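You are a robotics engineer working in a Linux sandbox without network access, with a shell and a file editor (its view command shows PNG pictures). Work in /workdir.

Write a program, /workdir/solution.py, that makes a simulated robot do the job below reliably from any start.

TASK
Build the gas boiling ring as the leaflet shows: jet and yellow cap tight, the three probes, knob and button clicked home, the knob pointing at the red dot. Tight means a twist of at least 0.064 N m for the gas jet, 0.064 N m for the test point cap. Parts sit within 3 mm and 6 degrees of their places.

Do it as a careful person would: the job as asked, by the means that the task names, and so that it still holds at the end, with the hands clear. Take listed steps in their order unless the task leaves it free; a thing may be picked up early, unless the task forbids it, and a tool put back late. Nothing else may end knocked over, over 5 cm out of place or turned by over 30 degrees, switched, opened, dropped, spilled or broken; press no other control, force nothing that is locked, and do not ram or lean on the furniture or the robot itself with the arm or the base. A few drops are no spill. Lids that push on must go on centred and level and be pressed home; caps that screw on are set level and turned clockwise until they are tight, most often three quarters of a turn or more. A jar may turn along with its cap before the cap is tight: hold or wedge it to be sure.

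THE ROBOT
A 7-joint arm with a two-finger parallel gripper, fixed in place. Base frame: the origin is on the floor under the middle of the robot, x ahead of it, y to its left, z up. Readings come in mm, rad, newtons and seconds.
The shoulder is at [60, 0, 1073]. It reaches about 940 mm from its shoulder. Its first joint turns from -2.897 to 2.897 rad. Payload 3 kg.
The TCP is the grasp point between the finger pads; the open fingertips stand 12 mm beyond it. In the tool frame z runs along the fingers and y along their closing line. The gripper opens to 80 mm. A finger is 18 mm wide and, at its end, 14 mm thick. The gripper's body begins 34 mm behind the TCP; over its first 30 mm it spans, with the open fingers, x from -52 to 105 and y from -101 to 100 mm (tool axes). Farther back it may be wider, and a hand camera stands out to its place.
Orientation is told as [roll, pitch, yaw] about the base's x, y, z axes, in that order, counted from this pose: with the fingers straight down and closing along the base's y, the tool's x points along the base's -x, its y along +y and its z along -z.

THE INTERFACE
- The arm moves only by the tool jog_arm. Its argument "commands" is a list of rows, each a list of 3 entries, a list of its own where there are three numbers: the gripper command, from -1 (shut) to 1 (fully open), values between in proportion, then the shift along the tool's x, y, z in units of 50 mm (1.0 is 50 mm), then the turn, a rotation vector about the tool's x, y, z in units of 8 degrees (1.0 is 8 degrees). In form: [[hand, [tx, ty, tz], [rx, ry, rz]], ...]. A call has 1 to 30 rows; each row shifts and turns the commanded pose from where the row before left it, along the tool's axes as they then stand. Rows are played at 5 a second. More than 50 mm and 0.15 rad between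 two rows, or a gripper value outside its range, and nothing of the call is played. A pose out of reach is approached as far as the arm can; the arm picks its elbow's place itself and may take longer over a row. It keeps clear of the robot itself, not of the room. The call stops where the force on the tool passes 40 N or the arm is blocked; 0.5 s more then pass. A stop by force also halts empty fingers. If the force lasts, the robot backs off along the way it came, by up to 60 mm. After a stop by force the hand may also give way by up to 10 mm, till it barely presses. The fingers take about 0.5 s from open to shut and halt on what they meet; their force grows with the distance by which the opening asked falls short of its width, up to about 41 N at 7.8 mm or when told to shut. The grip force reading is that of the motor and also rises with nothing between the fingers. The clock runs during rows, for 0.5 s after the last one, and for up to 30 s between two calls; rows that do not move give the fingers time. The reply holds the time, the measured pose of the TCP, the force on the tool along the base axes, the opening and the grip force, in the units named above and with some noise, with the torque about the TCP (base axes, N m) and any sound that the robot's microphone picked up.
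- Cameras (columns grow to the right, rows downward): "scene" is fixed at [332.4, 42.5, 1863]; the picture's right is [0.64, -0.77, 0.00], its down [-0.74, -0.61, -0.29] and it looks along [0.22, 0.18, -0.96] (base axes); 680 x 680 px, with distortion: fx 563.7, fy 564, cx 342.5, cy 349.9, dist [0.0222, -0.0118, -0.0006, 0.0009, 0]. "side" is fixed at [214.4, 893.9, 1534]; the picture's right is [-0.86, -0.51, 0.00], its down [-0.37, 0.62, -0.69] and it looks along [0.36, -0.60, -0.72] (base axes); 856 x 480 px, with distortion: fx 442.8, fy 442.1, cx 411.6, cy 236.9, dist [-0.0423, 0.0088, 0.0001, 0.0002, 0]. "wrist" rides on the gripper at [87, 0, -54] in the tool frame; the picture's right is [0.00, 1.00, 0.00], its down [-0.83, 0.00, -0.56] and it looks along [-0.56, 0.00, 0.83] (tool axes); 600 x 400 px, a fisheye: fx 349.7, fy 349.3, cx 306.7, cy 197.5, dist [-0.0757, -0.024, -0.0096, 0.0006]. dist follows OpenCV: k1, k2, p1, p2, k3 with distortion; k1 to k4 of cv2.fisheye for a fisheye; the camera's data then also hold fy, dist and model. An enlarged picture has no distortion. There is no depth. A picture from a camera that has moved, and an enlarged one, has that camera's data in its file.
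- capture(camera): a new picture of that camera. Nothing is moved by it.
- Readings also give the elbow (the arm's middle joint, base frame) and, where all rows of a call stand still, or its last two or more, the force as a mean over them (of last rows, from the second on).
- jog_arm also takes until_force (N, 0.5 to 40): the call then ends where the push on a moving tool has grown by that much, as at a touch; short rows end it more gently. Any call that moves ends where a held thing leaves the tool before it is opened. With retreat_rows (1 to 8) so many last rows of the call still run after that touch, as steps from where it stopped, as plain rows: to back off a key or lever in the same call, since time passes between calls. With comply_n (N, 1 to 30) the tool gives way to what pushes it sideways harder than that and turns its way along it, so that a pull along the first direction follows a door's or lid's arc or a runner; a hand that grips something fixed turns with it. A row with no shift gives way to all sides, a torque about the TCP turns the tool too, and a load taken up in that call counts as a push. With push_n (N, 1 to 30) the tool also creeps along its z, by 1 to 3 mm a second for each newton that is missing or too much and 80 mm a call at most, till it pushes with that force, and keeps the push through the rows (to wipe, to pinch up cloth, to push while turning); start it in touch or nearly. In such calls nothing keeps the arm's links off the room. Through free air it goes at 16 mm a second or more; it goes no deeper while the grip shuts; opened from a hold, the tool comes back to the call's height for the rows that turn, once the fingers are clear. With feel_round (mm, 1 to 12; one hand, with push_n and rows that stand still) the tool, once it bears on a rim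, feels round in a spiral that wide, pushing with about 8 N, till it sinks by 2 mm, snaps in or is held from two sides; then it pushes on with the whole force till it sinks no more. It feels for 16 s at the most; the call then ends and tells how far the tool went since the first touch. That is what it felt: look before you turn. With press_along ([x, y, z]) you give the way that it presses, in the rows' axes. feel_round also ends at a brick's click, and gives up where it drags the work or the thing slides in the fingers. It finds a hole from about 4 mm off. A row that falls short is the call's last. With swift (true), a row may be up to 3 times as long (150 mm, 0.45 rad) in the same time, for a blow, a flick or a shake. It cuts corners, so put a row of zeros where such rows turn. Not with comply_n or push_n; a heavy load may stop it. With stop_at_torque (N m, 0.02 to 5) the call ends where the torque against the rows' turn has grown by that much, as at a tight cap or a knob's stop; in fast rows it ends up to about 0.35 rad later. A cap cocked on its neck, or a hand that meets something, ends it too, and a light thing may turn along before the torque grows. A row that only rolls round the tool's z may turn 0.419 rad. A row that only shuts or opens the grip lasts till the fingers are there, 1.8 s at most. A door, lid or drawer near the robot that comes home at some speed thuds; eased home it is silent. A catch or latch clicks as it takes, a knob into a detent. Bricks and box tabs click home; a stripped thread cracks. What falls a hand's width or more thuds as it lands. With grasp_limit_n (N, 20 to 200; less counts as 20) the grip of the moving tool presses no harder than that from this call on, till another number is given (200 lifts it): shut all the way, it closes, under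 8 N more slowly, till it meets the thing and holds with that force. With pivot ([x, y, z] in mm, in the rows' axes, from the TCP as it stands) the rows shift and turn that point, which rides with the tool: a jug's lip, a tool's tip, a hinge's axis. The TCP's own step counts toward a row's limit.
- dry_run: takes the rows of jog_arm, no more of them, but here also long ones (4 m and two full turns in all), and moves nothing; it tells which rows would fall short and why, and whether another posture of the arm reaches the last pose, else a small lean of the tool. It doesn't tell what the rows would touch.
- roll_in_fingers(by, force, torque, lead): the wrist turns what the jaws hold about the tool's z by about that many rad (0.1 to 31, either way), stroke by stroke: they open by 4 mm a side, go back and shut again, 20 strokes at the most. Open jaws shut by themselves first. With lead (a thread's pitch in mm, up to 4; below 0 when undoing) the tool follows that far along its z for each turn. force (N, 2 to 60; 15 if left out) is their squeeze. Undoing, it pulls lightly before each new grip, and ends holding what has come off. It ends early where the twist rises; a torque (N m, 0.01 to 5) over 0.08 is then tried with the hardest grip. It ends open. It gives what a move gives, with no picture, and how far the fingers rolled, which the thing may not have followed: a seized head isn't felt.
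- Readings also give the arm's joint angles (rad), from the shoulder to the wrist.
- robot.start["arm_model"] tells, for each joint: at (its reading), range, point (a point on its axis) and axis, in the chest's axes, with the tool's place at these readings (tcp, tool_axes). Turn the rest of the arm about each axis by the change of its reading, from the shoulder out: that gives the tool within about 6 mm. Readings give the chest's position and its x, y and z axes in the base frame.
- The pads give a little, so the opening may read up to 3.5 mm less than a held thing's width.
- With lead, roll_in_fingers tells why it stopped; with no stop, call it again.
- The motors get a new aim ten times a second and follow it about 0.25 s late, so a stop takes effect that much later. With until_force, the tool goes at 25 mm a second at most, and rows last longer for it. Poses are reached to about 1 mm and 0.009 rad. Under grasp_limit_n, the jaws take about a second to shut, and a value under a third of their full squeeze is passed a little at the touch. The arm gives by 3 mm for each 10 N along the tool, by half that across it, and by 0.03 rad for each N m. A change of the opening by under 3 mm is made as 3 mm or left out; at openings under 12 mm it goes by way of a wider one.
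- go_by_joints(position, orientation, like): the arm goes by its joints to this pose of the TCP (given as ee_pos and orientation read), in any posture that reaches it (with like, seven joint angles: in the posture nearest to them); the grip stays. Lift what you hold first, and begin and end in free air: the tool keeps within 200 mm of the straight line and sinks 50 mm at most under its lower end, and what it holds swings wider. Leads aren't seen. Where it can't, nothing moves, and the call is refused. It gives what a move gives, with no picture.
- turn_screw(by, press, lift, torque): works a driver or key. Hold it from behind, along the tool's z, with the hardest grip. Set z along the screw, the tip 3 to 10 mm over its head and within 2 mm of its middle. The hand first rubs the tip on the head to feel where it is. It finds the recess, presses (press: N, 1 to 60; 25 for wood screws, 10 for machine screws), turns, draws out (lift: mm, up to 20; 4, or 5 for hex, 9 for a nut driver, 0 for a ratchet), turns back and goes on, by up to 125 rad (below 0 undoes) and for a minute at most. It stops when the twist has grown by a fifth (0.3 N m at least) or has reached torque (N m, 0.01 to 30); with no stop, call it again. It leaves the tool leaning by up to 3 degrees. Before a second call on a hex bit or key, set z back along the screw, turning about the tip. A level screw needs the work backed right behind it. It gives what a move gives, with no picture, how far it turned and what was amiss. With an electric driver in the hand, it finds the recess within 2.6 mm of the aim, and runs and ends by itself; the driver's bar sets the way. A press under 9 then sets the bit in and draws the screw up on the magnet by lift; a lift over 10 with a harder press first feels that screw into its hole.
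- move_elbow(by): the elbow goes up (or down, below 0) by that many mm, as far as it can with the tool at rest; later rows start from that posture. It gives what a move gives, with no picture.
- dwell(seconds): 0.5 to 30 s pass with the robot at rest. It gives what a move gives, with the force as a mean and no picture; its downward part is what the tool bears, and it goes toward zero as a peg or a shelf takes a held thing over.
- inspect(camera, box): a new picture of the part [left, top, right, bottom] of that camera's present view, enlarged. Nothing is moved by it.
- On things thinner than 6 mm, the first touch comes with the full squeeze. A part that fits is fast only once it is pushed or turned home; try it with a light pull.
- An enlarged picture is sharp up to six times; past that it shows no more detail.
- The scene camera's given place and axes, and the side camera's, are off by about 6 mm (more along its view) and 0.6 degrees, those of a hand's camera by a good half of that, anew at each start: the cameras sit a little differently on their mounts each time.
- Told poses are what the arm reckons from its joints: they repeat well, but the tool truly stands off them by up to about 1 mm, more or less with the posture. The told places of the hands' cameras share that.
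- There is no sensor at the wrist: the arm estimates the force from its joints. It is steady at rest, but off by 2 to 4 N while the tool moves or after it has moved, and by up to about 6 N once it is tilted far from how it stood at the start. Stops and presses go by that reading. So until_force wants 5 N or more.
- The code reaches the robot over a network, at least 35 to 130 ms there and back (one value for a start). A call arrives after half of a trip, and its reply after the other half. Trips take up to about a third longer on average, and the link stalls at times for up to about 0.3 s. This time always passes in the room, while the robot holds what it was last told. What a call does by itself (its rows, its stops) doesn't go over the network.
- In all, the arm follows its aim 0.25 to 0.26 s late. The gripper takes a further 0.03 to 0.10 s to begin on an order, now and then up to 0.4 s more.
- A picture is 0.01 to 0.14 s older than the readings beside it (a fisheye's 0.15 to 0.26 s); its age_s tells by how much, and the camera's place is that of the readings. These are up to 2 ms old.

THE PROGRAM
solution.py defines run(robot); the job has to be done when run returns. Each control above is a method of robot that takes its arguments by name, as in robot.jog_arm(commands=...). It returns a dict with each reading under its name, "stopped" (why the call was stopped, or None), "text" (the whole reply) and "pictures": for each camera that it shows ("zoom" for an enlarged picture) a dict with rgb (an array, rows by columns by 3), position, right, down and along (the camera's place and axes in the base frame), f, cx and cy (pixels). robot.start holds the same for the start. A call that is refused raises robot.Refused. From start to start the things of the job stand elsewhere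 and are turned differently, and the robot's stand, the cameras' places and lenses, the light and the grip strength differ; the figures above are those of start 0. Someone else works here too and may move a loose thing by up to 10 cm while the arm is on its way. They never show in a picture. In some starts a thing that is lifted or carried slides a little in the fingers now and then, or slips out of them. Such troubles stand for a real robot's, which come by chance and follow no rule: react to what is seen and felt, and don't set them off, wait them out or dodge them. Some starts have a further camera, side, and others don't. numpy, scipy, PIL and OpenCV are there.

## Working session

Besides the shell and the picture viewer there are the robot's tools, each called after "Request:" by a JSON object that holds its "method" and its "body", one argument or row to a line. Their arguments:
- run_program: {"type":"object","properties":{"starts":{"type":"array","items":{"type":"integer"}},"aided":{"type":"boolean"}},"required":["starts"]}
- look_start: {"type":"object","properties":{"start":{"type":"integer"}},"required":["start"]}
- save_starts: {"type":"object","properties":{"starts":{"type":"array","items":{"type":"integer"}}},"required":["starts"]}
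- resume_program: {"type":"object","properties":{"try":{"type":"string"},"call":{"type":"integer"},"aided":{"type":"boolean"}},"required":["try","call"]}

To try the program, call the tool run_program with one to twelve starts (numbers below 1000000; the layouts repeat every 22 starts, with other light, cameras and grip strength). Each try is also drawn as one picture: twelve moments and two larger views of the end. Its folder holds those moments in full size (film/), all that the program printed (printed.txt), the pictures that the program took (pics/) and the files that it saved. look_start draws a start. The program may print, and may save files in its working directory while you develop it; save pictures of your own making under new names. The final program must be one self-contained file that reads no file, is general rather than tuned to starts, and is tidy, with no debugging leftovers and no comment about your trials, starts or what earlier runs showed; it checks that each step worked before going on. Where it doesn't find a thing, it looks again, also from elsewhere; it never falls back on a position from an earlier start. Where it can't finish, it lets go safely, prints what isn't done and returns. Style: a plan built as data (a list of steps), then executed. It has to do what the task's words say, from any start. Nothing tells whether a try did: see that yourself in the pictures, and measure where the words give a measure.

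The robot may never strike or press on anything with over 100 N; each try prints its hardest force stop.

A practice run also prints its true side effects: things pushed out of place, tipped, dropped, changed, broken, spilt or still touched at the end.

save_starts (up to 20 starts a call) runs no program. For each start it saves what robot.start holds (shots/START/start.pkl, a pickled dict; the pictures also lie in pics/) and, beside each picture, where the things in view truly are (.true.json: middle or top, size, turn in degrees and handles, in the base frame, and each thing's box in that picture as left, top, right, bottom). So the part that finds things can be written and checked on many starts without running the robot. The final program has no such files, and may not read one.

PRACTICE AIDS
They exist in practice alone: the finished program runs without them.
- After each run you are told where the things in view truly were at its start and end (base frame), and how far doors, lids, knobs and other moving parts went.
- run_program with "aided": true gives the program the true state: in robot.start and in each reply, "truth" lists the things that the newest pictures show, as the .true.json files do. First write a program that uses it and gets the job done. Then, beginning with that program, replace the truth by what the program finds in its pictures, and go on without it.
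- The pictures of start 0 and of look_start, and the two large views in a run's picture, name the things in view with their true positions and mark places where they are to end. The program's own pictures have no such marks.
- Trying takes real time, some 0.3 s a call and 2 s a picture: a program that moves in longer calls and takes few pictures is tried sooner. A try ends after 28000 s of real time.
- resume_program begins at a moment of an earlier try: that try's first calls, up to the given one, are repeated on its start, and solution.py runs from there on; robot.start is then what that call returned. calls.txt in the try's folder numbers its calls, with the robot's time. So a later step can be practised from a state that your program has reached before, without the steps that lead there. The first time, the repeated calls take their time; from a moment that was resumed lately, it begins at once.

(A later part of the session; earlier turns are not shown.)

```bash
cd /workdir && cat src/i_bench.py && cat src/g_parts.py
```

```text
# ---------------------------------------------------------------- what stands on the bench

ROLLERS = (JET, YELLOW_CAP, BUTTON)


@dataclass(eq=False)
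class Part:
    kind: Kind
    pose: np.ndarray = None
    score: float = 0.0

    @property
    def middle(self):
        return apply(self.pose, self.kind.mesh.middle)

    def batches(self, anyhow=False):
        """The holds on it as it lies, with the makeshift ones if it is only to be moved."""
        kind = self.kind
        if self.pose[2, 2] > 0.9:
            return kind.batches
        spare = makeshift(kind, self.pose) if anyhow and (kind.holder or kind in ROLLERS) else []
        return kind.batches + kind.prone_batches + batched(spare, 48)

    def overlaps(self, other, share=0.35):
        """Whether more than that share of the one lies over or under the other."""
        ours, theirs = (apply(part.pose, part.kind.mesh.skin(part.kind.mesh.size / 14)[0]) for part in (self, other))
        if np.linalg.norm(self.middle - other.middle) > self.kind.mesh.size + other.kind.mesh.size:
            return False
        near = np.linalg.norm(ours[:, None, :2] - theirs[:, :2], axis=-1) < 5
        return max(near.any(axis=0).mean(), near.any(axis=1).mean()) > share


def find_base(view, guess):
    """The base's pose near a guess of its middle, and how surely the picture shows it."""
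    poses = [spot(*guess, yaw) for yaw in circle(72)]
    found = [fit(BASE, T, [view], [20, 20, 10, 1e-3, 1e-3, 0.1], (10, 6, 4, 2.5, 1.5), count=400)
             for _, T in search(view, lambda T: BASE, poses, 150, 6)[:4]]
    T, support = max(found, key=lambda pair: pair[1][0])
    return T, support[0]


def calibrate(base, views):
    """The base's pose, and how the hand's camera sits on its mount, from pictures of the base and the fingers."""
    meshes = [BASE] * len(views) + [fingers(round(view.opening, 1)) for view in views]

    def placed(values):
        return base @ pose(values[:3], values[3:6]), pose(values[6:9], values[9:])

    def settled(values, reaches):
        def seen(values):
            T, mount = placed(values)
            return [apply(inverse(trace.view.told @ mount) @ (T if mesh is BASE else trace.view.tool), trace.points)
                    for trace, mesh in zip(traces, meshes)]

        for reach in reaches:
            T, mount = placed(values)
            for view in views:
                view.camera = view.told @ mount
            traces = [Trace(view, BASE, T, reach, 500, hand_screens(view)) for view in views]
            traces += [Trace(view, mesh, view.tool, reach, 150) for view, mesh in zip(views, meshes[len(views):])]
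            values = adjust(traces, seen, values, [15, 15, 15, 1e-3, 1e-3, 0.05, 4, 4, 5, 0.008, 0.008, 0.008], reach)
        return np.array([trace.support(points, 0.5) for trace, points in zip(traces, seen(values))]), values

    rough = settled(np.zeros(12), (12, 8, 5, 3, 2))[1]
    deeper = np.r_[-Z, np.zeros(3), (inverse(views[0].told) @ views[0].tool)[:3, 2], np.zeros(3)]
    supports, values = max((settled(rough + depth * deeper, (2, 1.5, 1, 0.8)) for depth in range(-12, 13, 3)),
                           key=lambda pair: pair[0].sum())
    return *placed(values), supports[:len(views)].min()


def colour_cast(base, views):
    """The hues that the light lends to the bare steel of the base's plate."""
    plate = apply(base, [(x, y, 0) for x in range(-100, 101, 8) for y in range(-150, 101, 8)])
    tones = np.vstack([view.rgb[tuple(pixels[view.inside(pixels)].astype(int).T[::-1])]
                       for view in views for pixels in [view.project(plate)]])
    warm, sunny, light = hues(tones)
    usable = (light > 40) & (light < 240)
    return np.median([warm[usable], sunny[usable]], axis=1) if usable.sum() > 50 else (0, 0)


def find_leaflet(view, front):
    """The leaflet's pose, given a frame at the base's far edge whose y points away from the robot."""
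    poses = [front @ spot(x, 70, 0, turn) for x in (-120, 0, 120) for turn in np.radians(np.arange(-36, 37, 3))]
    found = [fit(LEAFLET, T, [view], [20, 20, 1, 1e-3, 1e-3, 0.1], (10, 6, 4), count=300)
             for _, T in search(view, lambda T: LEAFLET, poses, 90, 5, 'steel')[:6]]
    scores = [support[0] * paint_share(view, LEAFLET, T, 'steel') for T, support in found]
    return found[np.argmax(scores)][0], max(scores)


def from_above(views, masks, height):
    """The masks of the pictures as they fall on a level, on the grid of a height map."""
    for view, mask in zip(views, masks):
        to_camera = inverse(view.camera)
        origin = apply(to_camera, (Relief.CORNER, Relief.CORNER, height))
        lens = np.array([[view.f, 0, view.middle[0]], [0, view.f, view.middle[1]], [0, 0, 1]])
        warp = lens @ np.c_[to_camera[:3, 1::-1] * Relief.CELL, origin]
        yield cv2.warpPerspective(mask, warp, (Relief.COUNT, Relief.COUNT), flags=cv2.INTER_LINEAR | cv2.WARP_INVERSE_MAP)


def patches(mask, least):
    """The outlines of the mask's patches of at least that area."""
    mask = cv2.morphologyEx(mask.astype(np.uint8), cv2.MORPH_OPEN, np.ones((3, 3)))
    mask = cv2.morphologyEx(mask, cv2.MORPH_CLOSE, np.ones((17, 17)))
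    return [line for line in cv2.findContours(mask, cv2.RETR_EXTERNAL, cv2.CHAIN_APPROX_NONE)[0] if cv2.contourArea(line) > least]


def cloth_in(view, floor):
    """1 where the picture shows the bundle of cloth, and far below 0 where it surely shows something else."""
    outline = np.zeros(view.rgb.shape[:2], np.float32)
    scale = view.scale(view.on_plane(view.size / 2, floor))
    lines = patches(paint(view, 'orange') > 0.5, 2500 * scale ** 2)
    if lines:
        cv2.fillConvexPoly(outline, cv2.convexHull(np.vstack(lines)), 1)
    other = np.maximum(paint(view, 'bench'), paint(view, 'clear') - paint(view, 'steel') - paint(view, 'copper'))
    return outline - 10 * (1 - outline) * other


def rectangle(line):
    """The corners of the rectangle whose sides run along the most of an outline."""
    points, found = line[:, 0] - line[:, 0].mean(axis=0), []
    for angle in np.radians(np.arange(0, 90, 0.5)):
        ways = np.array([level(angle + quarter)[:2] for quarter in circle(4)])
        votes = [ndimage.gaussian_filter1d(np.bincount(np.rint(reach[reach > 0.7 * reach.max()]).astype(int)) * 1.0, 0.8, mode='constant')
                 for reach in ways @ points.T]
        sides = ways * [[np.argmax(vote)] for vote in votes]
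        found.append((sum(map(max, votes)), sides + np.roll(sides, 1, axis=0)))
    return np.rint(max(found, key=lambda pair: pair[0])[1] + line[:, 0].mean(axis=0)).astype(np.int32)


def map_ground(views, floor):
    """The bench's top with its mats and the cloth."""
    ground = Relief(floor)
    green, bench = (sum(from_above(views, [paint(view, name) for view in views], floor + MAT)) for name in ('green', 'bench'))
    for line in patches(green > 0.5 * bench + 0.02, 20000 / Relief.CELL ** 2):
        cv2.fillConvexPoly(ground.heights, rectangle(line), floor + MAT)
    masks = [cloth_in(view, floor) for view in views]
    for height in floor + np.arange(10, CLOTH, 10):
        lines = patches(sum(from_above(views, masks, height)) > 0.5, 1000 / Relief.CELL ** 2)
        cv2.fillPoly(ground.heights, sorted(lines, key=cv2.contourArea)[-1:], float(height + 10))
    ground.soft = ground.heights > floor + 2 * MAT
    return ground


def in_the_open(view, kind, T, ground):
    """How fully the picture shows that part, with the bench or the base round it (0 to 1)."""
    middle = apply(T, kind.mesh.middle)
    ring = middle * [1, 1, 0] + ground.support(middle) * Z + np.array([level(a) for a in circle(24)]) * (kind.mesh.size * 0.55 + 9)
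    around = paint_at(view, 'bench' if ground.support(middle) < ground.floor + 30 else 'clear', ring).sum() / 24
    return paint_share(view, kind.mesh, T, 'clear') * ramp(around, 0.1, 0.4)


def find_parts(views, ground, blocks, wanted, others, fallen):
    """The wanted kinds' parts in the pictures and their close rivals, the surest first, each in a place of its own."""
    found = []
    for view in views:
        view.known = others
    for kind in sorted(set(wanted), key=lambda kind: -kind.mesh.size):
        screens = [(part.kind.mesh, part.pose) for part in others if part.kind.paint == kind.paint]
        turns = kind.lies(False)[:24 if kind is PAN_REST else 1] + (kind.lies(True)[::2] if fallen else [])
        marks = [(score * (0.3 + in_the_open(view, kind, T, ground)), apply(T, kind.mesh.middle), view) for view in views
                 for score, T in sweep(view, kind, ground, blocks, turns)]
        tried = []
        for _, place, view in sorted(marks, key=lambda mark: -mark[0]):
            fresh = all(np.linalg.norm(place - other) > 12 for other, seen_in in tried if seen_in is view)
            if fresh and len(tried) < 4 + 4 * wanted.count(kind) and not any(
                    np.linalg.norm((place - part.middle)[:2]) < part.kind.mesh.size / 2 and part.kind.paint == kind.paint
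                    and part.kind.mesh.size > 2 * kind.mesh.size for part in found if part.score > SURE):
                tried.append((place, view))
                ways = (False, True) if fallen or kind in ROLLERS else (False,)
                T, scores = recognise(kind, [view], place, 12, ground, ways, screens=screens, keen=fallen)
                found.append(Part(kind, T, scores[0] * in_the_open(view, kind, T, ground)))
        for view in views:
            view.kept = {'paints': view.kept['paints']}
    parts = []
    for part in sorted(found, key=lambda part: -part.score):
        spare = wanted.count(part.kind) - sum(other.kind is part.kind for other in parts)
        least = RIVAL if spare <= 0 else FAINT if fallen else SEEN
        if part.score > least and spare > -2 and not any(map(part.overlaps, [*others, *parts])):
            parts.append(part)
    return parts


class Bench:
    """What is known of the bench: the base, the ground, the loose parts and those that are fitted."""

    def __init__(self):
        self.base, self.leaflet, self.ground = None, None, Relief(BENCH_HEIGHT + 280)
        self.loose, self.holders, self.missed, self.fitted = [], [], [], {}

    def built(self):
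        return [Part(step.kind, self.base @ at, 1.0) for step, at in self.fitted.items()]

    def screens(self, point, without=None):
        """The parts and holders that may stand in the way of a close look at the point."""
        holders = [(mesh, T) for mesh, T in self.holders if without and 20 < apart(T, without.pose) < 150]
        return holders + [(part.kind.mesh, part.pose) for part in self.loose + self.built()
                          if part is not without and np.linalg.norm(part.middle - point) < 200]

    def relief(self, *without):
        """All that stands on the bench; or all that is firm, other than parts that are to be taken."""
        relief = self.ground.copy(firm=bool(without))
        solids = [(part.kind.mesh, part.pose) for part in self.loose + self.built()
                  if not any(other.kind is part.kind and apart(other.pose, part.pose) < 1 for other in without)]
        for mesh, T in solids + self.holders + ([] if self.base is None else [(BASE, self.base)]):
            relief.add(mesh, T)
        return relief

    def note_holder(self, part):
        """Notes where the holder is that an upright part stands in, if it needs one and stands on the bench."""
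        if part.kind.holder and part.pose[2, 2] > 0.98 and part.pose[2, 3] < self.ground.floor + 2 * MAT:
            self.holders = [(mesh, T) for mesh, T in self.holders if apart(T, part.pose) > 20]
            self.holders.append((part.kind.holder, spot(*part.pose[:3, 3], heading(part.pose[:, 0]))))

    def admits(self, part, least=SEEN):
        """Whether to believe in a loose part there; it takes more where the fingers have shut on nothing."""
        middle = apply(inverse(self.base), part.middle)
        inside = np.any((np.linalg.norm(FITTINGS[:, :2] - middle[:2], axis=1) < 3) & (FITTINGS[:, 2] > middle[2] + 2))
        misses = sum(np.linalg.norm(place - part.middle) < 12 for place in self.missed)
        return (part.score > least + 0.07 * misses and np.linalg.norm(part.middle[:2]) < 1050
                and (part.kind.mesh.size > 40 or not inside))

    def furnish(self, ground):
        """Takes that as the ground, with the base and the leaflet on it."""
        self.ground = ground
        ground.add(PLATE_TOP, self.base)
        for T in self.leaflet:
            ground.add(LEAFLET, T)

    def bare_round(self, part, width):
        """Takes the mats and the cloth round a part to end sooner by that width; the fingers will feel if they don't."""
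        ground, foot = self.ground, apply(part.pose, part.kind.mesh.corners)[:, 2].min()
        reach = int(part.kind.mesh.size / 2 + 30) // 2
        patch = tuple(slice(at - reach, at + reach + 1) for at in ground.cells(part.middle))
        heights = ground.heights[patch]
        doubted = (ground.soft[patch] | (heights < ground.floor + 2 * MAT)) & (heights > foot)
        pared = ndimage.minimum_filter(np.where(ground.soft[patch], ground.floor, heights), width + 1)
        heights[doubted] = np.maximum(pared, foot)[doubted]

    def blocks(self, highest):
        """The middles of squares that cover the bench within reach of the base, where it is no higher than that."""
        middle, square = self.place(0, 0), np.arange(-12, 13) * BLOCK
        right, away = self.place(1, 0) - middle, self.place(0, 1) - middle
        places = [middle + (x, y, 0) for x in square for y in square
                  if abs(right @ (x, y, 0)) < 660 and -300 < away @ (x, y, 0) < 260]
        places = [np.r_[place[:2], self.ground.support(place)] for place in places]
        return [place for place in places if place[2] < self.ground.floor + highest]

    def free_places(self, relief, radius, shoulder):
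        """A few flat and roomy places on the mats and on the base, well within reach."""
        places = [self.place(right, away) for right in range(-480, 481, 15) for away in range(-180, 181, 15)]
        places = np.array([place for place in places if relief.is_flat(place, radius)])
        places[:, 2] = relief.under(places)
        rise = places[:, 2] - relief.floor
        places = places[(np.abs(rise - MAT) < 1) | (np.abs(rise - PLATE) < 2)]
        crowding = sum(ramp(relief.under(places, margin) - places[:, 2], 0, 40) for margin in (30, 60, 100))
        picked = []
        for place in places[np.argsort(crowding + np.abs(np.linalg.norm((places - shoulder)[:, :2], axis=1) - 540) / 100)]:
            if len(picked) < 6 and all(np.linalg.norm(place - other) > 90 for other in picked):
                picked.append(place)
        return picked

    def place(self, right, away):
        """A point of the bench's top, counted from the base's middle as the robot sees it."""
        middle = apply(self.base, (0, -24, -PLATE))
        back = self.base[:3, 1] * np.sign(self.base[:3, 1] @ middle)
        return middle + right * np.cross(back, Z) + away * back


# ---------------------------------------------------------------- the parts and the ways to hold them

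LEANS = np.radians([0, -15, 15, -25, 25, -35, 35, -45, 45])


@dataclass(eq=False)
class Hold:
    """The tool's pose in a part's frame, the part's width there, how poor a hold it is, and from how many sides at most.

    Fingers that come down askew turn the part as they shut."""
    at: np.ndarray
    width: float
    cost: float
    sides: int = 24
    skew: float = 0.0

    @property
    def opening(self):
        return min((self.width + 21 * abs(np.sin(self.skew))) / np.cos(self.skew) + 16, 80)

    def tools(self, poses):
        """Where the tool goes to take the part in each of the poses."""
        tools = poses @ self.at
        tools[..., :3, :3] = spin(Z, self.skew)[:3, :3] @ tools[..., :3, :3]
        return tools

    def spares(self, mesh, T):
        """Whether the open hand keeps clear of the part itself."""
        x, y, z = apply(inverse(self.tools(T)) @ T, mesh.cloud(4.0)).T
        return z.min() > -32 and not np.any((np.abs(x) < 12.5) & (np.abs(y) > self.opening / 2 - 3) & (z < 13.5))


def holds(width, band, best, turns=(0,), aside=0.0, offsets=(0,), leans=(0, 15, 25, 35, 45, 55), cost=0.0,
          above=-np.inf):
    """The holds across a band of a part's height, with the hand leaning about the jaws' closing line."""
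    found = []
    line = np.linspace(*band, 41)[:, None] * Z
    for lean, offset, height in itertools.product(np.unique([leans, np.negative(leans)]), offsets,
                                                  np.arange(best - 9, best + 10, 1.5)):
        at = pose((offset, 0, height)) @ spin(Y, np.radians(lean)) @ DOWN
        x, _, z = apply(inverse(at), line).T
        touch = np.mean((np.abs(x) < 8.5) & (z > -5.5) & (z < 11)) * (band[1] - band[0])
        if touch >= 3 and apply(at, fingers(0).corners)[:, 2].min() > above:
            poor = cost + 6 / touch + (lean / 30) ** 2 + 0.02 * abs(lean) + 0.15 * abs(offset) + 0.08 * abs(height - best)
            found += [Hold(spot(0, aside, 0, turn) @ at, width, poor) for turn in turns]
    return found


def makeshift(kind, T):
    """The holds from any side on a fallen part, by its ends or askew; they serve to move it out of a tight place."""
    found, length, girth = [], kind.mesh.corners[:, 2].max(), kind.holds[0].width
    for yaw, lean in itertools.product(circle(24), LEANS):
        along, skew = heading(T[:, 2]) + yaw, wrapped(yaw, np.pi)
        turn, width, shares, asides = spin(Z, along) @ spin(Y, lean) @ DOWN, girth, (0.3, 0.45, 0.6), (0,)
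        if kind is not PAN_REST and length * np.cos(skew) < min(15, 0.6 * length):
            width = 2 * round((length * abs(np.sin(skew)) + girth * np.cos(skew)) / 2)
            skew, shares, asides = 0, (0.5,), (0, -3, 3, -6, 6, -9, 9)
        tip = apply(turn, 11.7 * Z) * [1, 1, 0] + apply(turn, fingers(0).corners)[:, 2].min() * Z
        for share, aside, depth in itertools.product(shares, asides, (4.8, 2.5, 0)):
            point = apply(T, share * length * Z)
            tool = shifted(turn, point - tip - depth * Z + aside * level(along))
            x, _, z = apply(inverse(tool), point)
            if abs(x) < 7.5 and z < 10.5 and abs(skew) < 1.4:
                tool[:3, :3] = spin(Z, -skew)[:3, :3] @ tool[:3, :3]
                poor = 14 + 4 * abs(skew) + 3 * abs(np.sin(2 * yaw)) + 2 * lean ** 2 + 0.3 * abs(x) - depth
                found.append(Hold(inverse(T) @ tool, width, poor, 1, skew))
    return [hold for hold in found if hold.spares(kind.mesh, T)]


def batched(holds, size):
    """The holds in batches of one opening each, the best first."""
    batches = []
    for _, group in itertools.groupby(sorted(holds, key=lambda hold: (hold.opening, hold.cost)), lambda hold: hold.opening):
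        group = list(group)
        batches += [tuple(group[first:first + size]) for first in range(0, len(group), size)]
    return sorted(batches, key=lambda batch: batch[0].cost)


@dataclass(eq=False)
class Kind:
    """A sort of part: z is its axis, and its foot is at z = 0."""
    name: str
    paint: str
    mesh: Mesh
    holds: list
    falls: tuple
    order: int = 0
    holder: Mesh = None
    stub: Mesh = None
    share: float = 0.5
    prone_holds: list = ()

    def __post_init__(self):
        self.batches, self.prone_batches = batched(self.holds, 12), batched(self.prone_holds, 48)
        self.least = max(0.96 * min(hold.width for hold in self.holds) - 3.7, 1)
        self.twists = [spin(Z, angle / self.order) for angle in circle(3)] if self.order > 1 else [np.eye(4)]

    def spins(self):
        """Turns about its axis that leave it looking the same."""
        return np.array([spin(Z, angle) for angle in circle(self.order or 24)])

    def colour(self, height):
        """The paint to know it by at that height; white does not stand out over the base's steel."""
        return 'steel' if self.paint == 'white' and height > BENCH_HEIGHT + 50 else self.paint

    def shown(self, T):
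        """What is to be seen of it on the bench, where it stands in a holder if it needs one."""
        return self.stub if self.holder and T[2, 2] > 0.9 else self.mesh

    def squared(self, T):
        """The same pose of a round part, turned about its axis so that its y lies level."""
        return T if self.order else T @ spin(Z, heading(T[2, :2]))

    @functools.cache
    def lies(self, fallen, flat=True):
        """The ways it may be turned as it rests on the bench, on its foot or otherwise."""
        if fallen:
            ways = circle(0 if flat else 6 if self.order == 1 else 2) + np.pi / 2
            tilts = [np.eye(4)] + [spin(level(way), angle) for way in ways for angle in (0.3, 0.6)]
            return [spin(Z, yaw) @ tilt @ fall for fall in self.falls for tilt in tilts
                    for yaw in circle(1 if (tilt @ fall)[2, 2] < -0.99 and not self.order else 24)]
        tilts = [np.eye(4)] + [spin(level(way), 0.3) for way in circle(0 if flat else 6)]
        return [tilt @ spin(Z, yaw / (self.order or 1)) for tilt in tilts
                for yaw in circle(24 // self.order if self.order else 1)]


def bored(radius, height, bevel):
    return lathe([(0, 10), (4.3, 10), (4.3, 1), (5.3, 0), (radius, 0), (radius, height - bevel),
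                  (radius - bevel, height), (0, height)], 24)


def probe(name, paint, tip):
    sleeve = [(6, 11.6), (6, 38), (4, 41), *tip]
    return Kind(name, paint, Mesh(lathe([(0, 0), (4.5, 0), (4.5, 11.6), *sleeve], 16)),
                holds(12, (12, 38), 33, leans=(0, 15, 30, 45)) + holds(12, (12, 38), 28, **LYING), (ON_SIDE,),
                holder=PROBE_HOLDER, stub=Mesh(lathe([(0, 11.6), *sleeve], 16)), share=0.3)


def pan_rest(foot):
    return Mesh(block((-7, 7), (-7, 7), (foot, 80.5)),
                prism([(-73.9, 72), (-7, 58.9), (-7, 80.6), (-70.8, 80.6), (-73.9, 78.7)], -6, 6, spin(X, np.pi / 2)))


def prone_holds(mesh):
    """The holds on a pan rest that lies on its side: across its post, and across the depth of its arm."""
    arm, across = pose((0, 0, 73), -np.pi / 2 * Y) @ spin(Z, np.pi / 2), (np.pi / 2, -np.pi / 2)
    flat = dict(offsets=(-9.5, -7.5, 7.5, 9.5), leans=(65, 90), cost=3.0)
    found = holds(14, (10, 58), 38, across, **LYING) + holds(14, (0, 58), 18, across, **flat)
    found += [Hold(arm @ hold.at, hold.width, hold.cost + abs(hold.at[2, 3] - 40) / 20)
              for best in (34, 52) for hold in holds(14, (25, 72), best, BOTH_WAYS, **flat)]
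    return [hold for hold in found if hold.spares(mesh, np.eye(4))]


ON_SIDE, UPSIDE_DOWN = spin(Y, np.pi / 2), spin(Y, np.pi)
LYING = dict(offsets=(-10, -8.5, -7, -5.5, -4, 4, 5.5, 7, 8.5, 10), leans=(*range(30, 66, 5), 90), cost=1.0)
BOTH_WAYS = (0, np.pi)

YELLOW_CAP = Kind('test point cap', 'yellow', Mesh(bored(9, 15, 1)),
                  holds(18, (0, 14), 15) + holds(18, (0, 14), 12, **LYING), (ON_SIDE, UPSIDE_DOWN))
JET = Kind('gas jet', 'brass', Mesh(lathe([(0, 10), (4.3, 10), (4.3, 1), (5.3, 0), (8.5, 0), (8.5, 16), (4, 20), (0, 20)], 6)),
           holds(16, (0, 16), 14) + holds(16, (0, 16), 12, **LYING), (ON_SIDE,), 6)
IGNITER = probe('igniter', 'white', [(1, 41), (1, 53), (0, 53)])
THERMOCOUPLE = probe('thermocouple', 'copper', [(2.6, 41), (2.6, 50), (1.2, 56), (0, 56)])
PILOT = probe('pilot burner', 'blue', [(6, 47.1), (6, 50), (0, 50)])
SPILL_RING = Kind('spill ring', 'black', Mesh(lathe([(60.8, 0), (86.7, 0), (86.7, 17.6), (82, 17.6), (82, 2.8), (64.75, 2.8),
                                                     (64.75, 6.2), (60.8, 6.2)], 48)),
                  holds(4.2, (3, 17.6), 19.5, BOTH_WAYS, aside=84.3, leans=(0, 15, 30), above=7.4), (UPSIDE_DOWN,))
BODY = Kind('burner body', 'steel', Mesh(lathe([(15.5, 0), (21, 0), (21, 26), (23, 34), (29, 34), (29, 44), (23.7, 44),
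                                                (22.5, 42.8), (22.5, 36), (15.5, 36)])),
            holds(58, (34, 44), 42), (spin(Y, 1.33), UPSIDE_DOWN))
FLAME_RING = Kind('flame ring', 'brass', Mesh(lathe([(16, 0), (21, 0), (21, 7), (29, 7), (29, 19), (17, 19), (16, 18)])),
                  holds(58, (7, 19), 19.5), (UPSIDE_DOWN,))
BURNER_CAP = Kind('burner cap', 'black', Mesh(lathe([(0, 0), (15, 0), (15, 5.7), (29, 5.7), (29, 13.2), (18, 15.5), (0, 16)])),
                  holds(58, (5.7, 13.2), 16.5), (UPSIDE_DOWN,))
PAN_REST = Kind('pan rest', 'black', pan_rest(0), holds(14, (30, 80.5), 73, BOTH_WAYS),
                (spin(X, np.pi / 2), spin(X, -np.pi / 2), spin(Y, -0.82)), 1, REST_HOLDER, pan_rest(22),
                prone_holds=prone_holds(pan_rest(0)))
BEZEL = Kind('knob bezel', 'red', Mesh(lathe([(12.5, 0), (28, 0), (28, 6), (26, 8), (12.5, 8)])),
             holds(56, (0, 6), 12.8), (UPSIDE_DOWN,))
KNOB = Kind('gas knob', 'black', Mesh(bored(20, 13, 2), block((-5, 5), (-18.6, 18.6), (13, 28.2)),
                                      block((-1.6, 1.6), (3.9, 17.1), (28, 28.3))),
            holds(10, (13, 28.2), 26, (np.pi / 2, -np.pi / 2), above=14)
            + holds(40, (0, 11), 14, circle(12), leans=(0, 20), cost=1.5),
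            (spin(Y, 2.25), spin(Y, -2.25), UPSIDE_DOWN), 1)
BUTTON = Kind('spark button', 'red', Mesh(bored(9, 16, 2)),
              holds(18, (0, 14), 15) + holds(18, (0, 14), 12, **LYING), (ON_SIDE, UPSIDE_DOWN))
```

```bash
cd /workdir && cat src/l_job.py
```

```text
# ---------------------------------------------------------------- the job

@dataclass(eq=False)
class Step:
    """A part, its seat in the base's frame, how far over the seat it first meets the base, what makes it fast,
    and whether the work so far is looked over after it."""
    name: str
    kind: Kind
    seat: np.ndarray
    mouth: float
    fix: str
    review: bool = False


PLAN = [
    Step('gas jet', JET, spot(0, 0, 12.1), 8.7, 'screw'),
    Step('test point cap', YELLOW_CAP, spot(*TEST_POINT, 4.8), 9, 'screw'),
    Step('igniter', IGNITER, spot(*PROBE_SEATS['left']), 12, 'click'),
    Step('thermocouple', THERMOCOUPLE, spot(*PROBE_SEATS['front']), 12, 'click'),
    Step('pilot burner', PILOT, spot(*PROBE_SEATS['right']), 12, 'click'),
    Step('spill ring', SPILL_RING, spot(0, 0), 7.9, 'lay'),
    Step('burner body', BODY, spot(0, 0), 12.1, 'lay'),
    Step('flame ring', FLAME_RING, spot(0, 0, 37), 7, 'lay'),
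    Step('burner cap', BURNER_CAP, spot(0, 0, 50.3), 5.7, 'lay', review=True),
    *[Step(f'pan rest {number}', PAN_REST, corner, 25.9, 'lay') for number, corner in enumerate(CORNERS, 1)],
    Step('knob bezel', BEZEL, spot(*SPINDLE), 8.5, 'lay'),
    Step('gas knob', KNOB, spot(*SPINDLE, 8.5), 9.3, 'click'),
    Step('spark button', BUTTON, spot(*STEM, 3.8), 7.9, 'click'),
]
ATTEMPTS, TWIST, PITCH, THREAD = 16, 0.125, 1.25, 3.7
TROUBLES = (Hitch, ArithmeticError, LookupError, ValueError, cv2.error)


class Fitter:
    """Carries out the steps of a plan."""

    def __init__(self, robot, plan):
        self.arm, self.bench = Arm(robot), Bench()
        self.hand = Hand(self.arm, self.bench)
        self.scout = Scout(self.hand, [step.kind for step in plan])
        self.plan, self.shunned = plan, []

    def prepare(self):
        """Finds the base and the parts; tells whether there is a base to build on."""
        scout = self.scout
        for stage in (scout.find_site, scout.stock):
            for _ in range(3):
                try:
                    stage()
                    break
                except TROUBLES as trouble:
                    print(f'looking round: {trouble}')
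            else:
                return False
        return True

    def left(self):
        return [step for step in self.plan if step not in self.bench.fitted]

    def seated(self, step):
        """The step's part as it is to sit."""
        return Part(step.kind, self.bench.base @ step.seat)

    def loosen(self, step, at):
        """Counts a fitted part as loose again."""
        del self.bench.fitted[step]
        self.bench.loose.append(Part(step.kind, self.bench.base @ at, 1.0))

    def goals(self, step):
        """The poses in which the part may be left on its seat."""
        turns = TURNS[:1] if step.kind.order == 1 else TURNS
        return raised(self.bench.base @ step.seat @ turns, THREAD * (step.fix == 'screw'))

    def pick(self, part, view, goals, anyhow=False):
        """Takes the part with a hold that suits one of the goals; tells whether there is such a hold."""
        arm, hand = self.arm, self.hand
        tool, opening, views = None, None, [view]
        for _ in range(4):
            grip = hand.plan_grip(part, goals, self.shunned, tool, anyhow)
            if np.isinf(grip.cost):
                return False
            if grip.hold.opening == opening and alike(grip.tool, tool):
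                break
            tool, opening = grip.tool, grip.hold.opening
            hand.approach(raised(tool @ pose(-45 * Z), 10))
            arm.set_jaws(opening)
            view = self.scout.eyes.zoom(part.middle, 22 + 0.6 * part.kind.mesh.size)
            if not self.scout.refine(part, [*views, view], 8):
                view = self.scout.examine(part, views)
            if not view:
                raise Hitch(f'the {part.kind.name} is no longer where it was seen')
            views.append(view)
        self.shunned.append(grip.tool)
        hand.approach(grip.tool)
        gap = hand.lower(grip.tool)
        if gap > 3:
            if len(self.shunned) > 2:
                hand.nudge(part, self.shunned)
            raise Hitch(f'the fingers met something {gap:.0f} mm over the {part.kind.name}')
        hand.grasp(part, grip.hold)
        hand.rise(8)
        return True

    def set_down(self, goals, look=True):
        """Leaves the held part at one of the poses."""
        hand = self.hand
        goal = hand.plan_placing(goals)
        hand.approach(raised(goal, 25) @ inverse(hand.held.pose))
        if look and goal[2, 2] > 0.9:
            self.scout.gauge()
        tool = raised(goal, -2) @ inverse(hand.held.pose)
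        hand.approach(tool)
        if hand.lower(tool) > 12 and look:
            raise Hitch(f'the {hand.held.kind.name} met something over the bench')
        self.let_go()

    def put_aside(self):
        """Leaves the held part in its holder or at a free place, turned as it lay before or else as it hangs now."""
        hand, kind, relief = self.hand, self.hand.held.kind, self.bench.relief()
        places = self.bench.free_places(relief, kind.mesh.size / 2 + 10, self.arm.shoulder)
        choices = [[resting(kind, turn @ pose(turn=lie[:3, :3]), place, relief) for place in places for turn in TURNS]
                   for lie in (hand.origin, hand.carried)]
        choices.insert(0 if kind.holder and hand.origin[2, 2] > 0.9 else 2, [hand.origin])
        for goals in filter(None, choices):
            with contextlib.suppress(Hitch):
                return self.set_down(np.array(goals), look=False)
            if not hand.held or hand.has_lost_it():
                break
        raise Hitch(f'the {kind.name} was not put aside')

    def regauge(self):
        """Measures the held part afresh, over a free place where nothing else is seen behind it."""
        arm, hand = self.arm, self.hand
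        for place in self.bench.free_places(self.bench.relief(), 20, arm.shoulder)[:1]:
            turn = heading(place - arm.shoulder) - heading(hand.carried[:3, 3] - arm.shoulder)
            hand.approach(pose(place + 20 * Z, turn * Z) @ pose(turn=hand.carried[:3, :3]) @ inverse(hand.held.pose))
        self.scout.gauge(doubt=0.02)

    def choose(self, step, parts):
        """Of like parts: one that stands in the step's seat, else a fallen one that can be taken, else the nearest."""
        seat = self.seated(step).pose

        def rank(part):
            upright = part.pose[2, 2] > 0.95
            urgency = 0 if apart(part.pose, seat) < 30 else 2 if upright else 1 if self.hand.can_take(part) else 3
            return urgency, apart(part.pose, self.bench.base)
        return min(parts, key=rank) if len(parts) > 1 else parts[0]

    def stands(self, part):
        """Steps that leave a pan rest for a while in a free holder, or turned aside in a free socket."""
        bench, kind = self.bench, part.kind
        seats = [(step.seat @ spin(Z, angle), step.mouth) for step in self.left() if step.kind is kind for angle in circle(4)[1:]]
        seats += [(inverse(bench.base) @ T @ spin(Z, angle), mesh.corners[:, 2].max())
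                  for mesh, T in bench.holders if mesh is kind.holder for angle in circle(4)]
        return [Step(kind.name, kind, seat, mouth, 'lay') for seat, mouth in seats
                if kind is PAN_REST and all(apart(other.pose, bench.base @ seat) > 30 for other in bench.loose if other is not part)]

    def best_stand(self, part, crowded):
        """The stand that suits the part on its way to a seat, far from a part that it crowds; or None."""
        hand, found = self.hand, [(np.inf, None)]
        seats = np.vstack([self.goals(step) for step in self.left() if step.kind is part.kind])
        for stand in self.stands(part):
            there = self.seated(stand)
            cost = hand.plan_grip(part, self.goals(stand), self.shunned).cost
            if np.isfinite(cost):
                cost += hand.plan_grip(there, seats, gone=[part]).cost
                found.append((cost + (20 * ramp(apart(there.pose, crowded.pose), 380, 150) if crowded else 0), stand))
        return min(found, key=lambda pair: pair[0])[1]

    def make_room(self, part):
        """Gives a part that has to go before the hand has room at this one; else nudges it, else doubts the map."""
        bench, hand = self.bench, self.hand
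        fitted = {Part(step.kind, bench.base @ at, 1.0): step for step, at in bench.fitted.items() if step.kind is PAN_REST}
        near = sorted((other for other in [*bench.loose, *fitted] if other is not part),
                      key=lambda other: np.linalg.norm(other.middle - part.middle))[:8]
        for test in (hand.can_take, hand.can_nudge):
            if test(part, *near):
                count = next(count for count in range(len(near) + 1) if test(part, *near[:count]))
                if not count:
                    hand.nudge(part, self.shunned)
                    raise Hitch(f'the {part.kind.name} lay too tight to be taken')
                other = near[count - 1]
                if other in fitted:
                    self.loosen(fitted[other], bench.fitted[fitted[other]])
                return other
        for width in (2, 2, 4, 8, 16):
            bench.bare_round(part, width)
            if hand.can_take(part, *near):
                return None
        raise Hitch(f'the hand has no room to take the {part.kind.name}')

    def blocker(self, step):
        """The topmost of the later steps' parts that lie over the step's seat, if there is one."""
        bench, seated = self.bench, self.seated(step)
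        for other in self.plan[self.plan.index(step):]:
            if other in bench.fitted and other.fix == 'lay' and self.seated(other).overlaps(seated, 0.1):
                self.loosen(other, bench.fitted[other])
        parts = [part for part in bench.loose if part.kind is not step.kind and part.overlaps(seated, 0.1)]
        return max(parts, key=lambda part: part.middle[2], default=None)

    def fetch(self, step):
        """Takes the step's part or one that is in its way, with halts where no one hold will do.

        Gives the step whose seat it is to go to."""
        hand, in_way, crowded = self.hand, None, None
        for _ in range(8):
            in_way = in_way or self.blocker(step)
            if in_way:
                part, view = self.scout.locate(in_way.kind, functools.partial(min, key=lambda part: apart(part.pose, in_way.pose)))
            else:
                part, view = self.scout.locate(step.kind, functools.partial(self.choose, step))
            aim = next(other for other in [step, *self.left()] if other.kind is part.kind)
            due = not in_way or step.kind.holder and part.kind.holder is step.kind.holder and part.pose[2, 3] < self.bench.base[2, 3] - 20
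            started = aim.fix == 'screw' and apart(part.pose, self.seated(aim).pose) < aim.mouth - 2
            if due and (started or self.pick(part, view, self.goals(aim))):
                return aim
            if not hand.can_take(part):
                in_way, crowded = self.make_room(part), part
                continue
            stand = self.best_stand(part, crowded)
            if stand and self.pick(part, view, self.goals(stand)):
                return stand
            halts = hand.plan_halt(part, np.vstack([self.goals(other) for other in [aim, *self.stands(part)]]))
            if self.pick(part, view, halts, anyhow=True):
                self.set_down(halts)
                in_way = crowded = None
        raise Hitch(f'no hold takes the {step.kind.name} to its seat')

    def offer(self, step):
        """Brings the held part onto its seat as far as it goes freely."""
        arm, hand, bench = self.arm, self.hand, self.bench
        goal = hand.plan_placing(self.goals(step), self.shunned)
        self.shunned.append(goal @ inverse(hand.held.pose))
        arm.heard.clear()
        goal = pose(step.seat[:3, 3], (inverse(bench.base) @ goal)[:3, :3])

        def tool(height):
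            return raised(bench.base @ goal, height) @ inverse(hand.held.pose)

        def take_aim():
            view = self.scout.gauge()
            if step.seat[2, 3] > -PLATE / 2:
                self.scout.follow_base(view)

        hand.approach(tool(step.mouth + 25))
        take_aim()
        hand.approach(tool(step.mouth + 15))
        if hand.lower(tool(step.mouth + 5)) > 3:
            raise Hitch(f'the {step.name} met something over its seat')
        take_aim()
        height = hand.lower(tool(-2)) - 2
        if step.kind.holder and height > step.mouth - 7:
            hand.press(8, feel_round=8 if step.kind is PAN_REST else 5)
            if (arm.tool - tool(0))[2, 3] < height - 1.5:
                hand.straighten(bench.base @ goal)
            height = hand.lower(tool(-2)) - 2
        elif step.mouth + 3 > height > step.mouth - 2.5:
            hand.press(8, feel_round=4)
            height = (arm.tool - tool(0))[2, 3]
        if step.fix == 'lay' and step.mouth - 1.5 > height > 2.5:
            height = hand.lower(tool(-2) if step.kind.holder else raised(arm.tool, -height - 2), 2.5 * TOUCH) - 2
        if height > (2.5 if step.fix == 'lay' else step.mouth - 2.5):
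            raise Hitch(f'the {step.name} stays {height:.1f} mm over its seat')

    def let_go(self):
        self.bench.loose.append(self.hand.release())
        self.hand.back_off()

    def part_of(self, step):
        """The loose part that is nearest to the step's seat, of those that suit it."""
        seat = self.seated(step).pose
        return min((part for part in self.bench.loose if part.kind is step.kind), key=lambda part: apart(part.pose, seat))

    def lay(self, step):
        self.let_go()

    def click(self, step):
        """Presses the part home; if it doesn't click, lets it settle and presses again, harder."""
        arm, hand = self.arm, self.hand
        for attempt in range(3):
            if attempt:
                arm.set_jaws(hand.width + 9)
                arm.set_jaws(0)
            hand.press(30, harder=attempt > 0)
            if arm.heard:
                return self.let_go()
        raise Hitch(f'the {step.name} does not click')

    def screw(self, step):
        """Takes the part from straight above, and turns it till a second try finds it as tight as the first."""
        arm, hand = self.arm, self.hand
        if hand.held:
            self.let_go()
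        part, seat = self.part_of(step), self.seated(step).pose
        tools = raised(seat @ TURNS, (part.pose - seat)[2, 3] + 15) @ DOWN
        tool = tools[np.argmin(arm.posture(tools).strain + np.abs(arm.posture(tools).roll + 1.5))]
        hand.approach(raised(tool, 40))
        arm.set_jaws(28)
        self.scout.follow_base(self.scout.eyes.zoom(part.middle, 60))
        tool = shifted(tool, (self.seated(step).pose - seat)[:3, 3])
        hand.approach(tool)
        hand.lower(tool)
        stops = 0
        for _ in range(5):
            text = arm.call('roll_in_fingers', by=25, force=20, torque=TWIST, lead=PITCH)['text']
            stops = stops + 1 if 'rose to the torque' in text or 'turns too hard' in text else 0
            if stops == 2:
                return
        raise Hitch(f'the {step.name} does not get tight')

    def confirm(self, step):
        """Looks whether the part sits in its place."""
        bench, scout, part = self.bench, self.scout, self.part_of(step)
        self.hand.rise(60)
        view = scout.eyes.zoom(part.middle, 55 + 0.4 * step.kind.mesh.size)
        scout.follow_base(view)
        seated, at = scout.verify(step, view)
        if not seated:
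            part.pose = bench.base @ at
            raise Hitch(f'the {step.name} does not sit right')
        bench.loose.remove(part)
        bench.fitted[step] = at

    def review(self):
        """Looks and tells whether the parts that lie on the base, and have none on them, are all still in their places."""
        bench, scout, view, count = self.bench, self.scout, None, len(self.bench.fitted)
        for index, step in reversed(list(enumerate(self.plan))):
            above = bench.loose + [self.seated(other) for other in self.plan[index + 1:] if other in bench.fitted]
            if step in bench.fitted and step.fix == 'lay' and not any(self.seated(step).overlaps(part, 0.6) for part in above):
                if view is None:
                    view = scout.look(apply(bench.base, (0, -15, 30)), 280, 175, 0.2)
                    scout.follow_base(view)
                seated, at = scout.verify(step, view)
                if not seated:
                    print(f'{step.name}: it has left its place')
                    self.loosen(step, at)
        return len(bench.fitted) == count

    def recover(self):
        """Brings the hand clear after a hitch, and notes where a lost part may have fallen."""
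        hand = self.hand
        if hand.held and hand.has_lost_it():
            part = hand.release()
            seats = [raised(self.seated(step).pose, step.mouth / 3) for step in self.left()
                     if step.kind is part.kind and part.overlaps(self.seated(step))]
            guess = seats[0] if seats else resting(part.kind, np.eye(4), part.middle, self.bench.ground)
            self.bench.loose.append(Part(part.kind, guess))
        elif not hand.held:
            self.arm.set_jaws(self.arm.opening + 9)
        hand.rise(20)

    def perform(self, step):
        """Works at the step till it is done or an earlier one turns out to be undone; tells whether to go on."""
        hand, aim, offers, upset = self.hand, step, 0, False
        self.shunned = []
        for _ in range(ATTEMPTS):
            try:
                if upset:
                    self.recover()
                if hand.held and (not offers or offers >= (6 if hand.held.kind.holder else 3)):
                    self.put_aside()
                if upset and not hand.held and not self.review() or step in self.bench.fitted:
                    return True
                if hand.held and offers % 2:
                    self.regauge()
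                if not hand.held:
                    offers = 0
                    aim = self.fetch(step)
                if hand.held:
                    offers += 1
                    self.offer(aim)
                getattr(self, aim.fix)(aim)
                if aim in self.plan:
                    self.confirm(aim)
                if aim is step:
                    if step.review or not self.left():
                        self.review()
                    return True
                upset = False
            except TROUBLES as trouble:
                print(f'{step.name}: {trouble}')
                upset = True
        return False

    def withdraw(self):
        """Puts down what is still in the fingers, and lifts the hand clear."""
        hand = self.hand
        for _ in range(3):
            try:
                self.recover()
                if hand.held:
                    self.put_aside()
                return hand.rise(80)
            except TROUBLES as trouble:
                print(f'withdrawing: {trouble}')


def run(robot):
    fitter = Fitter(robot, PLAN)
    if fitter.prepare():
        for _ in range(3 * len(PLAN)):
            if not fitter.left() or not fitter.perform(fitter.left()[0]):
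                break
        fitter.withdraw()
    left = ', '.join(step.name for step in fitter.left())
    print(f'Not done: {left}' if left else 'The boiling ring is built.')
```

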